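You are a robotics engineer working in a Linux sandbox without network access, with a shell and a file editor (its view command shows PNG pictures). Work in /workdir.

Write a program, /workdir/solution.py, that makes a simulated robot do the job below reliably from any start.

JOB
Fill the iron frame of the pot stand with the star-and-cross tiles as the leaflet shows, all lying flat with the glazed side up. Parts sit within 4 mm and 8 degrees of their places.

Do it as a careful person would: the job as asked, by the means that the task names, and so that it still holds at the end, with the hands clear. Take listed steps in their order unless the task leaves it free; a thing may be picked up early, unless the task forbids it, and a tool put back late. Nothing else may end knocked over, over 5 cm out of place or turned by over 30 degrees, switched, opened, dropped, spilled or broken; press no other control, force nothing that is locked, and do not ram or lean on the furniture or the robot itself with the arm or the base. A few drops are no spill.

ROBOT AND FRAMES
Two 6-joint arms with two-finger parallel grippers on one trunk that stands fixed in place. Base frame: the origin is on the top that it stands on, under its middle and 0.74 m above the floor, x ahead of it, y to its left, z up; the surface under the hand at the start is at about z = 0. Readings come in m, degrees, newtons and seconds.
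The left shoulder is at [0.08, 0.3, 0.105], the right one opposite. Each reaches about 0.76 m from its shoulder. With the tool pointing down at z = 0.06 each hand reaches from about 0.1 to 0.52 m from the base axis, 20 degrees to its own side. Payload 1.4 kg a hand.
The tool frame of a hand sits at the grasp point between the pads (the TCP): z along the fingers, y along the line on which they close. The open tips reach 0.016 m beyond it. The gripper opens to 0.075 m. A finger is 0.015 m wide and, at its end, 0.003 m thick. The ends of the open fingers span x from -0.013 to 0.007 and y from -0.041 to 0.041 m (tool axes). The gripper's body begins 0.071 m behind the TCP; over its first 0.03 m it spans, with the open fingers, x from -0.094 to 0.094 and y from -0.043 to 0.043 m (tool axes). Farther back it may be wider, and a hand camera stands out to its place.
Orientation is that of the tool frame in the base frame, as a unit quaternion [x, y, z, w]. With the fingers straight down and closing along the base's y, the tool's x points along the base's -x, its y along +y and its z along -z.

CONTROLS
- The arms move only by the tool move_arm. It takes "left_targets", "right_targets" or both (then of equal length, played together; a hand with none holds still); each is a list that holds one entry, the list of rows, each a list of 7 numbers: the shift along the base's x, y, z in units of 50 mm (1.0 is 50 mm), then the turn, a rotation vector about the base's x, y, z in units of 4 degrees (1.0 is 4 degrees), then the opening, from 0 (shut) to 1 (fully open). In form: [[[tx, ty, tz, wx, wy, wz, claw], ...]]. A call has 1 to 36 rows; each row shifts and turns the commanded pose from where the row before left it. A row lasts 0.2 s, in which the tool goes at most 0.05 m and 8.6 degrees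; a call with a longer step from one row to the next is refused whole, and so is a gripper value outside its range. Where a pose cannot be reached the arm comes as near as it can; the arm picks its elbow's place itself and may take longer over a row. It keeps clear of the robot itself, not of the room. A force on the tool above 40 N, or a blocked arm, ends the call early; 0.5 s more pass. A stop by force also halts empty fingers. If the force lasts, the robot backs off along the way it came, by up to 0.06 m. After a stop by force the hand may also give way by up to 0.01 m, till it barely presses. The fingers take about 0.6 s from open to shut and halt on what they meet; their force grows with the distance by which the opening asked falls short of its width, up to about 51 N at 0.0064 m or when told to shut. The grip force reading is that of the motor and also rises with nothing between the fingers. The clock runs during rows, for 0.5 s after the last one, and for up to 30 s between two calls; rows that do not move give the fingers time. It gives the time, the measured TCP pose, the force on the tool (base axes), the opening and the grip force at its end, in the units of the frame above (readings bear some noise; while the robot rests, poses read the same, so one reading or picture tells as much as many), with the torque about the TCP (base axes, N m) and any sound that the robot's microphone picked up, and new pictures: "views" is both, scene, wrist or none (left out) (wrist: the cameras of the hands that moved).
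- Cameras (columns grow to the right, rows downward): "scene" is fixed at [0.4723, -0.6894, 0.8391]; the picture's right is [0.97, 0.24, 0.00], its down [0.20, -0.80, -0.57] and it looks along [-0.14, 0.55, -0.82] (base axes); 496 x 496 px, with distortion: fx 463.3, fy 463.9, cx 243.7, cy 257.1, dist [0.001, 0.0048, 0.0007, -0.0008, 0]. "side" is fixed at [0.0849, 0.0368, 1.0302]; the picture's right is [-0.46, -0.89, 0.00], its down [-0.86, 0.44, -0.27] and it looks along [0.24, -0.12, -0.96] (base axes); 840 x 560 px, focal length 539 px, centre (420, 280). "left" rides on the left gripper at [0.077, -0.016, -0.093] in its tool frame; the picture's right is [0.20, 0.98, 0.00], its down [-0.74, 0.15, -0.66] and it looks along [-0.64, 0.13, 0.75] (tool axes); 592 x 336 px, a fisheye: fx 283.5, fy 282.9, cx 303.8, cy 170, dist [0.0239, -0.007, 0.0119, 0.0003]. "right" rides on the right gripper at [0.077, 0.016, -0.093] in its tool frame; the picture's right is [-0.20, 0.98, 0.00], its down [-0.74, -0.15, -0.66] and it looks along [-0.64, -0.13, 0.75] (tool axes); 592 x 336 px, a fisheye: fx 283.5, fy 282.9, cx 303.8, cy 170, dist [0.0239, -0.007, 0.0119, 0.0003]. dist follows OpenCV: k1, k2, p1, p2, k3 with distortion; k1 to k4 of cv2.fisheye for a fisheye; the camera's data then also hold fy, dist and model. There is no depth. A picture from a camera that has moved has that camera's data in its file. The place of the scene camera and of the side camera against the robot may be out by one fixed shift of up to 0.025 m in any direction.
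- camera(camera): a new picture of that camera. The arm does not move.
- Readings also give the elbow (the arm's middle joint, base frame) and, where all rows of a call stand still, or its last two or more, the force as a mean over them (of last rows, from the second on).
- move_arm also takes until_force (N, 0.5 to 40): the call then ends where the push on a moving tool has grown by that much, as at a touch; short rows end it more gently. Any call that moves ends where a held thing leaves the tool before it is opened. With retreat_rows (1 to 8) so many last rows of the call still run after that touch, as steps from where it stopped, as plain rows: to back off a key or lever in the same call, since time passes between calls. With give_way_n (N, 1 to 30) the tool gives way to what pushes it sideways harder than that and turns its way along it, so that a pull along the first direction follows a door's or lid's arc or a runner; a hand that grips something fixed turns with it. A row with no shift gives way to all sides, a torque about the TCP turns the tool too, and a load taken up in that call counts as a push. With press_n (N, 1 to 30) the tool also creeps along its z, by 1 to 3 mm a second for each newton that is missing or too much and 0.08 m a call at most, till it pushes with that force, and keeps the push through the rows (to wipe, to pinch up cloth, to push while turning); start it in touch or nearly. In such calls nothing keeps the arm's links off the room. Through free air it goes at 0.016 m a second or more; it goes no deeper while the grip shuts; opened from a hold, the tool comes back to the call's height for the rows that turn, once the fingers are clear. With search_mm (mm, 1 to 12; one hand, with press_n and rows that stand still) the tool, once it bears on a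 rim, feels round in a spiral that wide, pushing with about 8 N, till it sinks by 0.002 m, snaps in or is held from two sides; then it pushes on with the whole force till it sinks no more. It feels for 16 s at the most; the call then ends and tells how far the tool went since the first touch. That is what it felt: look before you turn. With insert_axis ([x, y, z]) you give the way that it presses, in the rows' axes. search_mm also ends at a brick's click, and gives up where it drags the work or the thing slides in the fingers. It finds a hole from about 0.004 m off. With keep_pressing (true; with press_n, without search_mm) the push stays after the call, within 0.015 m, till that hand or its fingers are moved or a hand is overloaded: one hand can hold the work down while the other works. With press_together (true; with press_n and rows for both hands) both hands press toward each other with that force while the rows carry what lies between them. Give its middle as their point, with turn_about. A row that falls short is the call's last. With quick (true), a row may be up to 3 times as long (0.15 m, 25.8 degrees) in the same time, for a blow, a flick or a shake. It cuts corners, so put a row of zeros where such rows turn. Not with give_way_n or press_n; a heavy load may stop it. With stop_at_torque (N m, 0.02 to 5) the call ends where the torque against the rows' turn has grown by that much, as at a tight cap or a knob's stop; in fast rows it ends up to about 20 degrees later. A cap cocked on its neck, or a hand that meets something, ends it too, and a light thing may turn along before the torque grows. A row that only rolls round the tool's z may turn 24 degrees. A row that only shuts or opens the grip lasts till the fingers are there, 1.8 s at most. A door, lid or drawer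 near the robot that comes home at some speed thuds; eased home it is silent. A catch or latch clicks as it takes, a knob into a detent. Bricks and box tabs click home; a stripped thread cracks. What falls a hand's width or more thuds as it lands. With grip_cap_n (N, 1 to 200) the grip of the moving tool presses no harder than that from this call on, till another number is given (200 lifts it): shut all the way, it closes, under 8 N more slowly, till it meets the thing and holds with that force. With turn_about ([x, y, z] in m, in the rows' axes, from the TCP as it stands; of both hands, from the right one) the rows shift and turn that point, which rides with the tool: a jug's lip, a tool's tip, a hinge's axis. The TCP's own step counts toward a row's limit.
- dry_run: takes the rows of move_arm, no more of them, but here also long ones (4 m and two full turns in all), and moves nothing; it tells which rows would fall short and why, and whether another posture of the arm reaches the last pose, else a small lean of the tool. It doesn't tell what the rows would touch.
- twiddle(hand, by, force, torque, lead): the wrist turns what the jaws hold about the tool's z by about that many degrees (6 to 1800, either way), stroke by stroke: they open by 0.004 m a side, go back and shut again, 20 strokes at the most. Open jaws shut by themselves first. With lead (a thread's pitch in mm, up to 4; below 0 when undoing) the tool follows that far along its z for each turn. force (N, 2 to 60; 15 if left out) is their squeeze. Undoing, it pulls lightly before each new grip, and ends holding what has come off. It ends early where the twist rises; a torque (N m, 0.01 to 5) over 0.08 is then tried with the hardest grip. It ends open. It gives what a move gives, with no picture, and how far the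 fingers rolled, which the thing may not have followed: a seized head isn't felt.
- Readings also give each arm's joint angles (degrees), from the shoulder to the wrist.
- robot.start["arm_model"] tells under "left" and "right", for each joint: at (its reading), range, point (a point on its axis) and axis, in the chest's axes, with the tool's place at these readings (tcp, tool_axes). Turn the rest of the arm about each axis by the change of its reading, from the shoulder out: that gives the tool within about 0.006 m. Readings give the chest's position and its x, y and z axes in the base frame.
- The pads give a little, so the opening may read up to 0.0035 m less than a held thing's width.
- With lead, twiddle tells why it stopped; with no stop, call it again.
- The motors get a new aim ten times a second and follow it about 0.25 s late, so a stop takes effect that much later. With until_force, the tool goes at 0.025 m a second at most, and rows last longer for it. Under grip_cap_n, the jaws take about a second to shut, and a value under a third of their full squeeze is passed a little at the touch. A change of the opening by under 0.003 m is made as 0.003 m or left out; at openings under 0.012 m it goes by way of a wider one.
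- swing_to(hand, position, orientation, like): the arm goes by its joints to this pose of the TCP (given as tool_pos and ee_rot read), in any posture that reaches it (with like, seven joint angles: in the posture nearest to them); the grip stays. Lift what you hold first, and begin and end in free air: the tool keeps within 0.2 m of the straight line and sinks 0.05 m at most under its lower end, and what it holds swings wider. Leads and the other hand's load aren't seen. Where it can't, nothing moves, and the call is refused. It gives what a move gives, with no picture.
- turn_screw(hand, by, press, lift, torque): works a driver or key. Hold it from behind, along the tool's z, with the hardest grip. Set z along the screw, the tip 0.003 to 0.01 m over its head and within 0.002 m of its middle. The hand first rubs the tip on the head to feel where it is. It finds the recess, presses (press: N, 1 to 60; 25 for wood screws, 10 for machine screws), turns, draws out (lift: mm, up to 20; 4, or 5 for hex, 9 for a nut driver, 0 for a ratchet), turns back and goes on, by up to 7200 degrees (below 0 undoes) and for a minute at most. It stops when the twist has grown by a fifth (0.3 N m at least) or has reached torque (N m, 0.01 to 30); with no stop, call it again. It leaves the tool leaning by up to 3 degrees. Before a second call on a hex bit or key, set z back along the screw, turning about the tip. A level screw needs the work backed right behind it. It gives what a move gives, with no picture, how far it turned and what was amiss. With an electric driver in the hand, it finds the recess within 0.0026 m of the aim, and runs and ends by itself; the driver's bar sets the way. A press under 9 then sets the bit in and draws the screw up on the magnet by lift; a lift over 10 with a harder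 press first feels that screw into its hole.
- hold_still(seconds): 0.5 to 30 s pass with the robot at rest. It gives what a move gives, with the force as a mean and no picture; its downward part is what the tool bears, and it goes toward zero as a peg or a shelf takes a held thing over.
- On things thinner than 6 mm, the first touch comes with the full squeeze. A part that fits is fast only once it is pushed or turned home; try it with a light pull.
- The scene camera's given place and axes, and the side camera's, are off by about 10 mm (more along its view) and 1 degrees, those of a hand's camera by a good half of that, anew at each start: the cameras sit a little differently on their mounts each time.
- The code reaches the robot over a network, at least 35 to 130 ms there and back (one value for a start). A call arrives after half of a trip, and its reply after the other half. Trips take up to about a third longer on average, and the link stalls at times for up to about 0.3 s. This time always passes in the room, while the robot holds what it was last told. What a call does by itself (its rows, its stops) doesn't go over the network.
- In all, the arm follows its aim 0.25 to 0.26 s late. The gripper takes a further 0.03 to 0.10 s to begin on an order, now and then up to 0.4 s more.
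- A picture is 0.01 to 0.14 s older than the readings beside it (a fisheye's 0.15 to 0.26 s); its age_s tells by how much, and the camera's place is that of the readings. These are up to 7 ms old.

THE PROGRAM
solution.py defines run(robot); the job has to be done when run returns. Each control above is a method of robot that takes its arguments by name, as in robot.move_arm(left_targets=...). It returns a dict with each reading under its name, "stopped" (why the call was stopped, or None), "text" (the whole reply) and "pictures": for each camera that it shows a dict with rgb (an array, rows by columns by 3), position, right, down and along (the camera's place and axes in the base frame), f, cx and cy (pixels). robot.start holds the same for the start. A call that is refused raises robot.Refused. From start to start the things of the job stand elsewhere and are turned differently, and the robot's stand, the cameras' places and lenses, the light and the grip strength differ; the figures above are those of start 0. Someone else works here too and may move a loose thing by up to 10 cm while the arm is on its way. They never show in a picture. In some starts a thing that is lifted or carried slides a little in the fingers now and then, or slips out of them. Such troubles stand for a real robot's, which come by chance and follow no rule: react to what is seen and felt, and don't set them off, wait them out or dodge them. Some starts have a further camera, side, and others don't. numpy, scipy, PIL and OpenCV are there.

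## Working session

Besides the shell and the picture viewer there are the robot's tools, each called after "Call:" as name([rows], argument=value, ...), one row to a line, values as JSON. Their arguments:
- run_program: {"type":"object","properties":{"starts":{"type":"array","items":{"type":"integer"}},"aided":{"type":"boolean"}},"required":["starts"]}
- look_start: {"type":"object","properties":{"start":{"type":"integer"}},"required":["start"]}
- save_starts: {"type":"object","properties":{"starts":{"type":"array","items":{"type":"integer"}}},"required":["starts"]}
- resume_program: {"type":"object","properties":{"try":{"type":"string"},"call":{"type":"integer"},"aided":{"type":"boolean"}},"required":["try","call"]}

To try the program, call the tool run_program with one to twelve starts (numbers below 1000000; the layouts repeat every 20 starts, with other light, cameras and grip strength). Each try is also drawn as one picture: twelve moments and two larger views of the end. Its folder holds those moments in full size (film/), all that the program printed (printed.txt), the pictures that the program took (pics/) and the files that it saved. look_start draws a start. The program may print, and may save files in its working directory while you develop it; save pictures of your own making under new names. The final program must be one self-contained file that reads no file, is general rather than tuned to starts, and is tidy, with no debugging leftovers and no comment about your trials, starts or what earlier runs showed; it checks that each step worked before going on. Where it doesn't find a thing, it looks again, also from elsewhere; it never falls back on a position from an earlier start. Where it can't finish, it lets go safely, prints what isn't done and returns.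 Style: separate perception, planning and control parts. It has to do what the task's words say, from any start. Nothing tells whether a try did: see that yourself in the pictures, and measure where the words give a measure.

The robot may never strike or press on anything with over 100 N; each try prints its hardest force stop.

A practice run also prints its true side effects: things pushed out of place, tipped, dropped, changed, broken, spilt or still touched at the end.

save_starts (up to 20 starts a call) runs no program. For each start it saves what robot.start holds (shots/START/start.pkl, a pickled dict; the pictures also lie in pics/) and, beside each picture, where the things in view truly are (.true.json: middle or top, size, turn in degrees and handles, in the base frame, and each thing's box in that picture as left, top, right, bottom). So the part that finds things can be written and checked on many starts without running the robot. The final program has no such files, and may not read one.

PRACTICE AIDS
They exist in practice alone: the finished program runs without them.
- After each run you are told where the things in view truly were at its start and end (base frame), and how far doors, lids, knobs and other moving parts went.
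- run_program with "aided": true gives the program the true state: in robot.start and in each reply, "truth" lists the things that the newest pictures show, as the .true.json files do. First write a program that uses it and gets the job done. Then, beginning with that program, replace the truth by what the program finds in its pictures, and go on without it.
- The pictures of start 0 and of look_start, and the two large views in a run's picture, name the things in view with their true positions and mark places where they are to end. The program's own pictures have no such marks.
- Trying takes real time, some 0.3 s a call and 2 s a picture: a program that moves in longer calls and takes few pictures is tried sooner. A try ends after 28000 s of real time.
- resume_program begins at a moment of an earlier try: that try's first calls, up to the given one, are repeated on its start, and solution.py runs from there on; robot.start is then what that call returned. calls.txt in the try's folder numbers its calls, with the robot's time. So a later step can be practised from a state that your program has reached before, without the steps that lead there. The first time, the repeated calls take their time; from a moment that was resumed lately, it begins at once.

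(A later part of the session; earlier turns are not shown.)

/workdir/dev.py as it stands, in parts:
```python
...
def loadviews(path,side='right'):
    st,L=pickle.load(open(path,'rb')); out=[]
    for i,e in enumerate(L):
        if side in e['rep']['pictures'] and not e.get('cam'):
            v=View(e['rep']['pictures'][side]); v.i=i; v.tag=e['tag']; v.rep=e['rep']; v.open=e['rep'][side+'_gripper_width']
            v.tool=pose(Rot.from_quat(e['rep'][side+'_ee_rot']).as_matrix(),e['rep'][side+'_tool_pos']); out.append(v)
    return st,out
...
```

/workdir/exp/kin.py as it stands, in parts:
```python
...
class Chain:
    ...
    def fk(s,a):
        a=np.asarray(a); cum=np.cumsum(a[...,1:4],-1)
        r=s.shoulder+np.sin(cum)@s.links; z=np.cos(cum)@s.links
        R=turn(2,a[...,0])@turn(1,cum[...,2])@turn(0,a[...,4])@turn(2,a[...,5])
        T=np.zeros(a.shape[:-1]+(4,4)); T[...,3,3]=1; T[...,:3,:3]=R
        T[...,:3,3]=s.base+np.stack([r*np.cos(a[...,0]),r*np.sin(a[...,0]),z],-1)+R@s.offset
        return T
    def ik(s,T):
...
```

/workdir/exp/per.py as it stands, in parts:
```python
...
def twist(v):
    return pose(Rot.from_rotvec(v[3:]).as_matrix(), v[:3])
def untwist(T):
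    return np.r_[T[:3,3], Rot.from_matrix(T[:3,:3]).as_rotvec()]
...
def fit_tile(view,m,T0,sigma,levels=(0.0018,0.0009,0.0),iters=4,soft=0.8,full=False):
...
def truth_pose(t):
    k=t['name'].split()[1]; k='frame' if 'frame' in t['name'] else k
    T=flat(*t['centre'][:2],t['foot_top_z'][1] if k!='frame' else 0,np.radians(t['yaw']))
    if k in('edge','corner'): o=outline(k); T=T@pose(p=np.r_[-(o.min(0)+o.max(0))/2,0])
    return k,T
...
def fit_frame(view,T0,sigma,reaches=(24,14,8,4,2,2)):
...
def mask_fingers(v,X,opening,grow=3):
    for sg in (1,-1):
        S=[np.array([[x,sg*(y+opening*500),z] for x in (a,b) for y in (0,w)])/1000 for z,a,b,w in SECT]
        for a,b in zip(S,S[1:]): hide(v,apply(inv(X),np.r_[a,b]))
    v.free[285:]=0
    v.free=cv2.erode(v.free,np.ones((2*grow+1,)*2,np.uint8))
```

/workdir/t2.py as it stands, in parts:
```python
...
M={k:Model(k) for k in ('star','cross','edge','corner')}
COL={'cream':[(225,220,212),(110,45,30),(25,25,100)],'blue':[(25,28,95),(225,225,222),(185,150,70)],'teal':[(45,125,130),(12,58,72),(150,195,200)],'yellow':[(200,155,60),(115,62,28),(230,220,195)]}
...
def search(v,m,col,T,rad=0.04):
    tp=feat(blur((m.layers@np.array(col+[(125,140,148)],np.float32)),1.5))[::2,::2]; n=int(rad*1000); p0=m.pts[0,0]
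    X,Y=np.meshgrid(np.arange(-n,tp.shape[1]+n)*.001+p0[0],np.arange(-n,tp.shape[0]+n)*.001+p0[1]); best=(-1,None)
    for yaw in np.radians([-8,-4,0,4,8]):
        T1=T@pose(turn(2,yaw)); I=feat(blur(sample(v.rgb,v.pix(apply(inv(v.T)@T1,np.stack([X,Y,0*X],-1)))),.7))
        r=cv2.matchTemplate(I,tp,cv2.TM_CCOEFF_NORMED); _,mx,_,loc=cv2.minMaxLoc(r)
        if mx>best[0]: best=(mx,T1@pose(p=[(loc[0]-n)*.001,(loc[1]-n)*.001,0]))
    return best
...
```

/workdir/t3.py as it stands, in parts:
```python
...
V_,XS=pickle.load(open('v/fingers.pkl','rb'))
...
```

View /workdir/v/a.png

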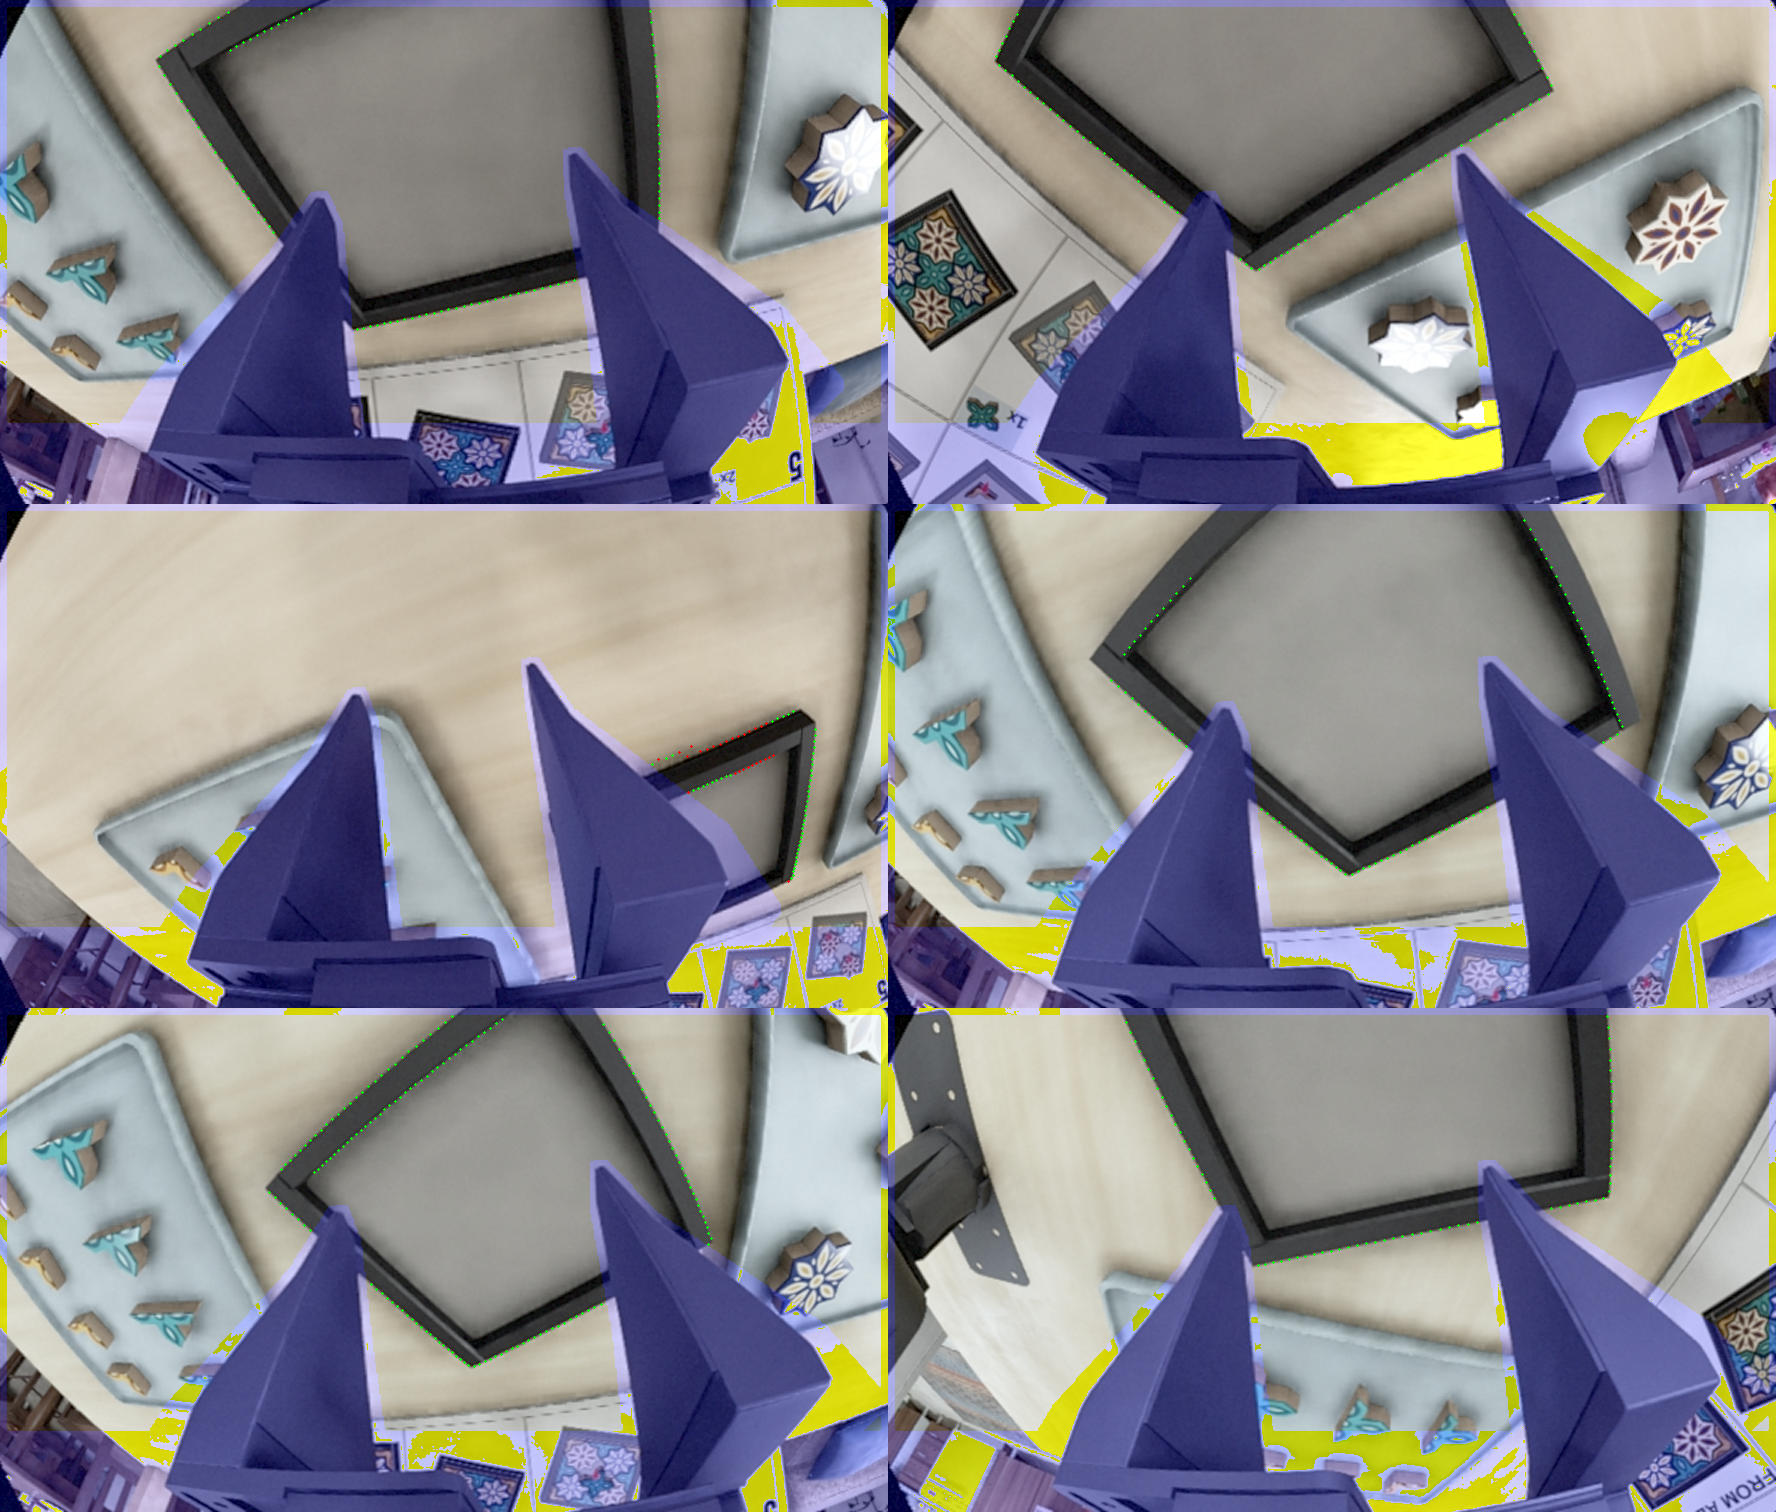

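```bash
cd /workdir; cat > t6.py <<'E'
from t3 import *
DQ={2:[-1.35,-0.99,2.22,-3.96,-1.62,-0.21],5:[-0.07,0.08,1.51,-2.09,0.5,-0.7],6:[0.18,1.01,0.19,-0.08,0.29,0.13],14:[0.97,1.61,-1.21,2.69,-0.73,1.76]}
D={}
for s in (2,5,6,14):
    st,V=loadviews(f'runs/004_start{s}/log.pkl'); ch=Chain(st['arm_model']['right'],np.array(st['chest position'])); out=[]; X=XS[s,'right']
    for v in V:
        mask_fingers(v,X,v.open); a=ch.ik(v.tool); v.T=ch.fk(a+np.radians(DQ[s]))@X
        for rnd in range(2):
          obs=[]
          for t in v.rep['truth']:
            k,T=truth_pose(t); d=np.linalg.norm((inv(v.T)@T)[:3,3])
            if k=='frame' and d<.3:
                f=fit_frame(v,T,[.01,.01,.01,.06,.06,.1],(14,10,8,4,2,2))
                if f is None or f['n']<70: continue
            elif k in M and d<.33:
                mx,T1=search(v,M[k],COL[t['name'].split()[0]],T,0.02)
                if mx<0.55: continue
                f=fit_tile(v,M[k],T1,[.01,.01,.005,.03,.03,.1])
                if f is None or f['score']<.85 or f['seen']<.7: continue
            else: continue
            obs.append(dict(k=k,T=T,Z=inv(v.T)@f['T'],H=f['H'],key=tuple(t['centre'])))
          if not obs: break
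          Ls=[np.linalg.cholesky(inv(inv(o['H']+np.eye(6))+np.diag(np.array([.0004,.0004,.0002,.002,.002,.005])**2))).T for o in obs]
          o=least_squares(lambda x:np.r_[np.concatenate([L@untwist(inv(b['Z'])@inv(v.T@twist(x))@b['T']) for L,b in zip(Ls,obs)]),x/.05],np.zeros(6),loss='soft_l1',f_scale=2); v.T=v.T@twist(o.x)
        if not obs: continue
        Tt=v.T@inv(X); out.append(dict(i=v.i,tag=v.tag,a=a,obs=obs,Tt=Tt))
        if s in (2,14): print(s,v.i,v.tag[:2],len(obs),'c%.0f'%o.cost,np.degrees(a).round(1),'dp',((Tt[:3,3]-v.tool[:3,3])*1000).round(1),'dr',Rot.from_matrix(Tt[:3,:3]@v.tool[:3,:3].T).as_rotvec(degrees=True),'dq',np.degrees(ch.ik(Tt)-a))
    D[s]=(vars(ch),out)
pickle.dump(D,open('v/obs2.pkl','wb'))
E
python3 t6.py
```

```text
2 2 d1 3 c6 [11.5 23.7 75.2 81.4 -0.1 11.4] dp [0.4 3.9 1.6] dr [ 1.61 -3.54 -1.15] dq [ 0.06 -3.44  3.91 -4.27 -0.84  1.24]
2 3 d1 3 c5 [12.3 23.6 75.3 81.5  0.2 12.2] dp [0.6 2.7 1.7] dr [ 1.81 -3.38 -1.27] dq [-0.22 -3.36  3.8  -4.14 -1.03  1.07]
2 4 d1 3 c5 [12.1 23.8 74.5 81.7  0.1 12. ] dp [0.4 3.6 2. ] dr [ 1.72 -3.55 -1.3 ] dq [-0.02 -3.5   3.95 -4.29 -0.9   1.31]
2 5 d1 3 c5 [12.  24.6 74.  81.7  0.  12.1] dp [0.  4.1 1.6] dr [ 1.6  -3.5  -1.05] dq [ 0.14 -3.48  4.02 -4.3  -0.81  1.2 ]
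2 6 d1 3 c5 [11.4 24.5 73.6 82.   0.1 11.6] dp [0.4 4.2 1.6] dr [ 1.59 -3.49 -1.07] dq [ 0.12 -3.39  3.92 -4.27 -0.83  1.22]
2 7 d1 3 c6 [12.1 24.5 74.  82.1  0.1 11.9] dp [0.6 2.8 1.3] dr [ 1.59 -3.47 -1.44] dq [-0.12 -3.4   3.96 -4.29 -0.8   1.34]
2 82 cr 3 c5 [13.1 24.1 74.5 82.3  0.7 12.5] dp [0.6 3.4 1.5] dr [ 1.8  -3.53 -1.31] dq [-0.08 -3.45  3.94 -4.33 -0.94  1.24]
2 86 cr 3 c6 [11.  23.4 75.3 80.8 -1.  10.8] dp [0.2 4.3 1.8] dr [ 1.42 -3.43 -1.13] dq [ 0.2  -3.34  3.78 -4.11 -0.68  1.36]
2 91 gr 1 c0 [-11.   -9.2 111.2  87.5  -0.3  -2.3] dp [  6.7  -6.1 -11.3] dr [-1.15 -4.12 -1.36] dq [-1.45 -1.88  2.85 -5.24  0.29 -0.06]
2 92 gr 1 c0 [-11.2  -9.2 111.3  87.5  -0.4  -2.3] dp [  7.   -5.1 -10.8] dr [-1.09 -4.71 -1.55] dq [-1.38 -2.46  3.04 -5.41  0.08  0.18]
2 93 gr 2 c3 [-11.   -9.2 111.3  87.5  -0.2  -2.3] dp [ 3.1  0.2 -2.2] dr [ 0.02 -3.87 -1.35] dq [-0.81 -2.97  1.73 -2.55 -0.85  0.44]
2 96 vi 3 c4 [12.9 15.5 78.5 85.4 -0.3 12.2] dp [0.2 4.  1.6] dr [ 1.8  -3.54 -1.48] dq [ 0.01 -3.45  3.5  -3.92 -0.9   1.53]
2 97 vi 2 c3 [ 24.2  24.1  71.2  85.2  -0.4 -45. ] dp [-3.2  5.4  1.4] dr [ 2.28 -3.06 -1.7 ] dq [ 0.47 -3.6   4.24 -4.39 -0.76  2.19]
2 98 vi 3 c6 [-0.2 18.6 80.2 82.3 -0.1 68.7] dp [1.1 0.2 4.1] dr [ 1.09 -3.72 -0.61] dq [-0.53 -3.36  3.45 -3.81 -1.12  0.1 ]
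2 99 vi 4 c14 [-29.9  12.3  84.2  84.1   0.2 -10. ] dp [-0.7 -6.7  1.7] dr [-0.53 -3.99 -1.24] dq [-2.07 -2.82  2.4  -3.27 -1.61 -0.8 ]
2 100 vi 3 c9 [-35.9  26.5  72.8  89.7   2.2 -15.8] dp [-1.1 -8.4 -2.3] dr [-1.01 -4.41 -1.1 ] dq [-2.11 -2.87  3.38 -4.67 -1.71 -1.23]
2 101 vi 3 c5 [-32.   24.5  72.9  73.8  -1.5 -12.5] dp [-3.9 -9.6  3.1] dr [-0.59 -3.93 -1.03] dq [-2.27 -3.06  3.63 -4.14 -1.85 -0.92]
2 102 vi 5 c20 [-31.7   8.4  90.   81.3  -0.6 -91.6] dp [-3.5 -7.   4.1] dr [-0.95 -4.11 -1.48] dq [-2.22 -3.3   2.72 -3.38 -1.46 -0.67]
2 103 vi 3 c8 [ 0.1  2.5 93.9 82.9 -0.2 -0.6] dp [-0.3  0.4  1.7] dr [ 1.09 -4.32 -0.98] dq [-0.72 -4.11  3.2  -3.41 -1.09  0.32]
2 104 vi 1 c0 [49.7 26.3 63.3 89.8 -0.3 19.4] dp [-6.2 11.5  0.8] dr [ 3.18 -2.15 -1.41] dq [ 1.51 -2.79  3.4  -4.45 -0.24  2.93]
2 105 vi 1 c0 [51.5 30.9 63.7 84.4 -0.3 20.9] dp [-5.3 11.7  0.3] dr [ 3.09 -2.12 -1.44] dq [ 1.4  -2.47  3.28 -4.56 -0.08  2.85]
2 106 vi 1 c0 [45.9 30.9 64.4 70.9  1.2  5.5] dp [-6.6 11.1  4. ] dr [ 2.9  -1.75 -0.85] dq [ 1.39 -2.54  3.23 -3.95 -0.11  2.36]
14 2 d1 3 c6 [17.   7.3 96.5 76.4 -0.3 17.3] dp [ 1.  -4.3  1.7] dr [-1.07  3.7  -1.15] dq [-1.02  3.36 -3.51  4.   -0.03  0.13]
14 3 d1 2 c0 [18.   7.2 96.3 77.2  0.  17.9] dp [ 1.5 -3.   1.2] dr [-1.22  3.82 -1.35] dq [-0.84  3.7  -3.73  4.04 -0.02  0.51]
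14 4 d1 2 c1 [17.8  7.3 95.8 77.1 -0.1 17.8] dp [ 0.  -1.9  2. ] dr [-1.29  3.73 -1.11] dq [-0.47  3.38 -3.6   4.16  0.08  0.65]
14 5 d1 3 c5 [17.7  8.1 95.5 76.5  0.1 17.9] dp [ 1.  -4.4  1.6] dr [-1.02  3.58 -1.19] dq [-1.07  3.24 -3.45  3.93 -0.09  0.12]
14 6 d1 3 c5 [16.8  8.  95.2 77.2  0.1 17. ] dp [ 1.4 -4.   1.5] dr [-0.93  3.58 -1.19] dq [-1.03  3.33 -3.51  3.88 -0.12  0.15]
14 7 d1 3 c6 [17.8  7.7 95.6 77.2  0.1 17.7] dp [ 1.7 -5.8  1.1] dr [-1.05  3.68 -1.39] dq [-1.4   3.4  -3.44  3.86 -0.08 -0.02]
14 82 cr 3 c5 [18.6  8.4 94.3 78.1  1.3 18.1] dp [ 1.9 -5.4  1.8] dr [-0.96  3.55 -1.54] dq [-1.41  3.29 -3.51  3.9  -0.19  0.12]
14 86 cr 3 c6 [16.3  7.2 95.7 76.3 -0.6 16.4] dp [ 0.4 -3.8  0.7] dr [-1.03  3.69 -1.13] dq [-0.88  3.32 -3.31  3.82 -0.02  0.25]
14 90 gr 2 c26 [-10.8  -8.6 110.1  87.5   0.1  -2.1] dp [ 0.5 -2.1 11.3] dr [ 3.36  4.53 -0.01] dq [-2.13  4.61 -4.78  5.34 -1.88 -2.55]
14 91 gr 3 c39 [-10.9  -8.7 110.3  87.2   0.1  -2.1] dp [-0.7  3.8  9.4] dr [ 1.92  3.91 -0.17] dq [ 0.08  3.31 -3.53  4.43 -1.17  0.03]
14 92 gr 3 c16 [-10.9  -8.6 110.4  87.2   0.1  -1.8] dp [-0.1  9.1  7.8] dr [ 1.03  3.79 -0.53] dq [ 1.88  3.03 -3.05  3.91 -0.81  2.3 ]
14 93 gr 4 c27 [-10.9  -8.6 110.4  87.3   0.1  -1.9] dp [0.4 7.1 8.5] dr [ 1.26  4.14 -0.59] dq [ 1.29  3.55 -3.5   4.24 -0.86  1.75]
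14 94 gr 2 c26 [-10.9  -8.7 110.4  87.2   0.1  -1.8] dp [ 0.6 -2.3 11.3] dr [3.37 4.66 0.01] dq [-2.15  4.76 -4.88  5.41 -1.84 -2.58]
14 96 vi 3 c7 [19.4 -0.5 97.  83.9 -0.2 18.8] dp [ 1.3 -5.2  1.7] dr [-1.14  3.53 -1.45] dq [-1.39  3.2  -2.91  3.42 -0.05  0.06]
14 98 vi 1 c0 [ 2.4  1.6 99.4 79.8  0.1 71. ] dp [ 0.9 -1.4  0.1] dr [ 0.19  3.81 -1.27] dq [-0.58  3.46 -3.27  3.6  -0.36  0.67]
14 99 vi 5 c17 [-29.6  11.2  83.8  84.2   0.7  -9.6] dp [3.3 9.8 2. ] dr [ 2.33  2.42 -1.37] dq [ 1.15  2.61 -3.07  3.72 -0.89  2.51]
14 100 vi 4 c37 [-35.3  27.1  71.5  89.8   2.3 -15.3] dp [ 7.1 11.4  4.7] dr [ 2.54  2.39 -1.35] dq [ 1.46  3.1  -4.62  5.02 -1.22  2.63]
14 101 vi 1 c0 [-31.6  25.9  71.7  73.6  -1.1 -12. ] dp [-0.8 12.1  2.7] dr [ 2.04  1.02 -0.52] dq [ 0.89  0.21 -0.87  2.55 -1.01  1.57]
14 102 vi 5 c51 [-31.7   9.5  88.8  81.3  -1.1 -91.4] dp [ 2.2  9.4 -1.5] dr [ 2.62  2.78 -1.55] dq [ 1.21  2.99 -3.27  3.94 -0.88  2.73]
14 103 vi 4 c13 [-0.3  3.9 92.7 82.9 -0.2 -0.9] dp [1.4 0.2 1.5] dr [ 0.51  3.81 -1.31] dq [-0.43  3.77 -3.77  3.8  -0.5   0.87]
14 104 vi 2 c19 [49.3 27.1 62.1 90.   0.  18.8] dp [  6.6 -12.6  -2.2] dr [-3.53  2.67 -1.58] dq [-1.96  3.23 -3.53  4.71  0.36 -0.37]
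14 105 vi 2 c8 [50.8 31.5 62.9 84.3  0.  20.3] dp [  7.5 -13.4  -3.2] dr [-4.02  2.57 -1.97] dq [-1.94  3.56 -4.07  5.24  0.63  0.05]
14 106 vi 1 c0 [45.1 31.1 63.3 71.4  1.1  4.7] dp [  1.9 -12.7  -6.9] dr [-3.18  3.33 -1.26] dq [-1.43  3.08 -3.37  4.88 -0.09 -0.16]
```

```bash
cd /workdir; ls; ls exp runs; cat exp/kin.py
```

```text
an1.py
an2.py
dev.py
exp
fing.py
fing2.py
mont.py
pics
runs
shots
solution.py
start0
t1.py
t2.py
t3.py
t4.py
t5.py
t6.py
tab.py
v
exp:
base.py
e1.py
e2.py
kin.py
per.py

runs:
002_start1
003_start1
004_start14
004_start2
004_start5
004_start6
import numpy as np, pickle, time
from scipy.spatial.transform import Rotation as Rot
def pose(R=np.eye(3), p=(0,0,0)):
    T=np.eye(4); T[:3,:3]=R; T[:3,3]=p; return T
def turn(axis, a):
    a=np.asarray(a,float); c,s=np.cos(a),np.sin(a); R=np.zeros(a.shape+(3,3))
    i=axis; j=(i+1)%3; k=(i+2)%3
    R[...,i,i]=1; R[...,j,j]=c; R[...,k,k]=c; R[...,k,j]=s; R[...,j,k]=-s
    return R
class Chain:
    def __init__(s, model, chest):
        used=[i for i,r in enumerate(model['range']) if r[1]>r[0]]
        s.used=used
        pts=np.array(model['point'])[used]+chest; ax=np.array(model['axis'])[used]
        R=np.array(model['tool_axes']).T; R=Rot.from_matrix(R).as_matrix(); tcp=np.array(model['tcp'])+chest
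        centre=pts[5]+ax[5]*((pts[4]-pts[5])@ax[5])
        s.base=np.array([pts[0,0],pts[0,1],pts[1,2]])
        s.shoulder=np.linalg.norm(pts[1]-s.base)
        s.links=np.linalg.norm([pts[2]-pts[1],pts[3]-pts[2],centre-pts[3]],axis=1)
        s.offset=R.T@(tcp-centre)
        a=s.ik(pose(R,tcp))
        side=turn(2,a[0])[:,1]
        own=np.array([[0,0,1],side,side,side,(turn(2,a[0])@turn(1,a[1:4].sum()))[:,0],R[:,2]])
        s.sign=np.sign((own*ax).sum(1))
        s.zero=a-s.sign*np.radians(model['at'])[used]
        s.limits=np.sort(s.zero[:,None]+s.sign[:,None]*np.radians(model['range'])[used],axis=1)
    def fk(s,a):
        a=np.asarray(a); cum=np.cumsum(a[...,1:4],-1)
        r=s.shoulder+np.sin(cum)@s.links; z=np.cos(cum)@s.links
        R=turn(2,a[...,0])@turn(1,cum[...,2])@turn(0,a[...,4])@turn(2,a[...,5])
        T=np.zeros(a.shape[:-1]+(4,4)); T[...,3,3]=1; T[...,:3,:3]=R
        T[...,:3,3]=s.base+np.stack([r*np.cos(a[...,0]),r*np.sin(a[...,0]),z],-1)+R@s.offset
        return T
    def ik(s,T):
        R=T[...,:3,:3]; c=T[...,:3,3]-R@s.offset-s.base
        a1=np.arctan2(c[...,1],c[...,0]); M=turn(2,-a1)@R
        pitch=np.arctan2(M[...,0,2],M[...,2,2])%(2*np.pi); a5=-np.arcsin(np.clip(M[...,1,2],-1,1)); a6=np.arctan2(M[...,1,0],M[...,1,1])
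        l1,l2,l3=s.links
        r=np.hypot(c[...,0],c[...,1])-s.shoulder-l3*np.sin(pitch); z=c[...,2]-l3*np.cos(pitch)
        a3=np.arccos(np.clip((r*r+z*z-l1*l1-l2*l2)/(2*l1*l2),-1,1))
        a2=np.arctan2(r,z)-np.arctan2(l2*np.sin(a3),l1+l2*np.cos(a3))
        return np.stack([a1,a2,a3,pitch-a2-a3,a5,a6],-1)
LOG=[]
def down(x,y,z,yaw=0,tilt=0):
    return pose(turn(2,np.radians(yaw))@turn(1,np.pi-np.radians(tilt)),(x,y,z))
class Arm:
    def __init__(s,robot,side):
        s.r=robot; s.side=side; s.last=robot.start
        s.ch=Chain(robot.start['arm_model'][side],np.array(robot.start['chest position']))
        s.T=s.read(); s.g=1.0
    def read(s):
        return pose(Rot.from_quat(s.last[s.side+'_ee_rot']).as_matrix(),s.last[s.side+'_tool_pos'])
    def play(s,Ts,g=None,tag='',views='none',**kw):
        g=s.g if g is None else g; rows=[]
        for T in Ts:
            rows.append([float(x) for x in [*(T[:3,3]-s.T[:3,3])/0.05,*Rot.from_matrix(T[:3,:3]@s.T[:3,:3].T).as_rotvec(degrees=True)/4,g]]); s.T=T
        s.g=g
        for i in range(0,len(rows),36):
            s.last=s.r.move_arm(**{s.side+'_targets':[rows[i:i+36]]},views=views if i+36>=len(rows) else 'none',**kw)
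        LOG.append(dict(tag=tag,side=s.side,T=s.T.copy(),g=g,rep=s.last,n=len(rows)))
        return s.last
    def line(s,T,step=0.025,rstep=7):
        d=T[:3,3]-s.T[:3,3]; w=Rot.from_matrix(T[:3,:3]@s.T[:3,:3].T).as_rotvec()
        n=int(max(1,np.ceil(np.linalg.norm(d)/step),np.ceil(np.degrees(np.linalg.norm(w))/rstep)))
        return [pose(Rot.from_rotvec(w*k/n).as_matrix()@s.T[:3,:3],s.T[:3,3]+d*k/n) for k in range(1,n+1)]
    def ok(s,T):
        a=s.ch.ik(T); return np.all(a>s.ch.limits[:,0]+.03) and np.all(a<s.ch.limits[:,1]-.03) and a[2]>.3
    def go(s,T,hold=0,**kw):
        Ts=s.line(T)
        if not all(s.ok(t) for t in Ts): print('unreachable',T[:3,3]); return None
        return s.play(Ts+[T]*hold,**kw)
    def dither(s,T,amps,rep=1):
        a=s.ch.ik(T); out=[]
        for k,A in enumerate(amps): out+= [s.ch.fk(a+np.radians(A)*(-1)**k*np.array([1,1,-1,1,1,1]))]*rep
        return out+[T]
def save(robot):
    pickle.dump((robot.start,LOG),open('log.pkl','wb'))
```

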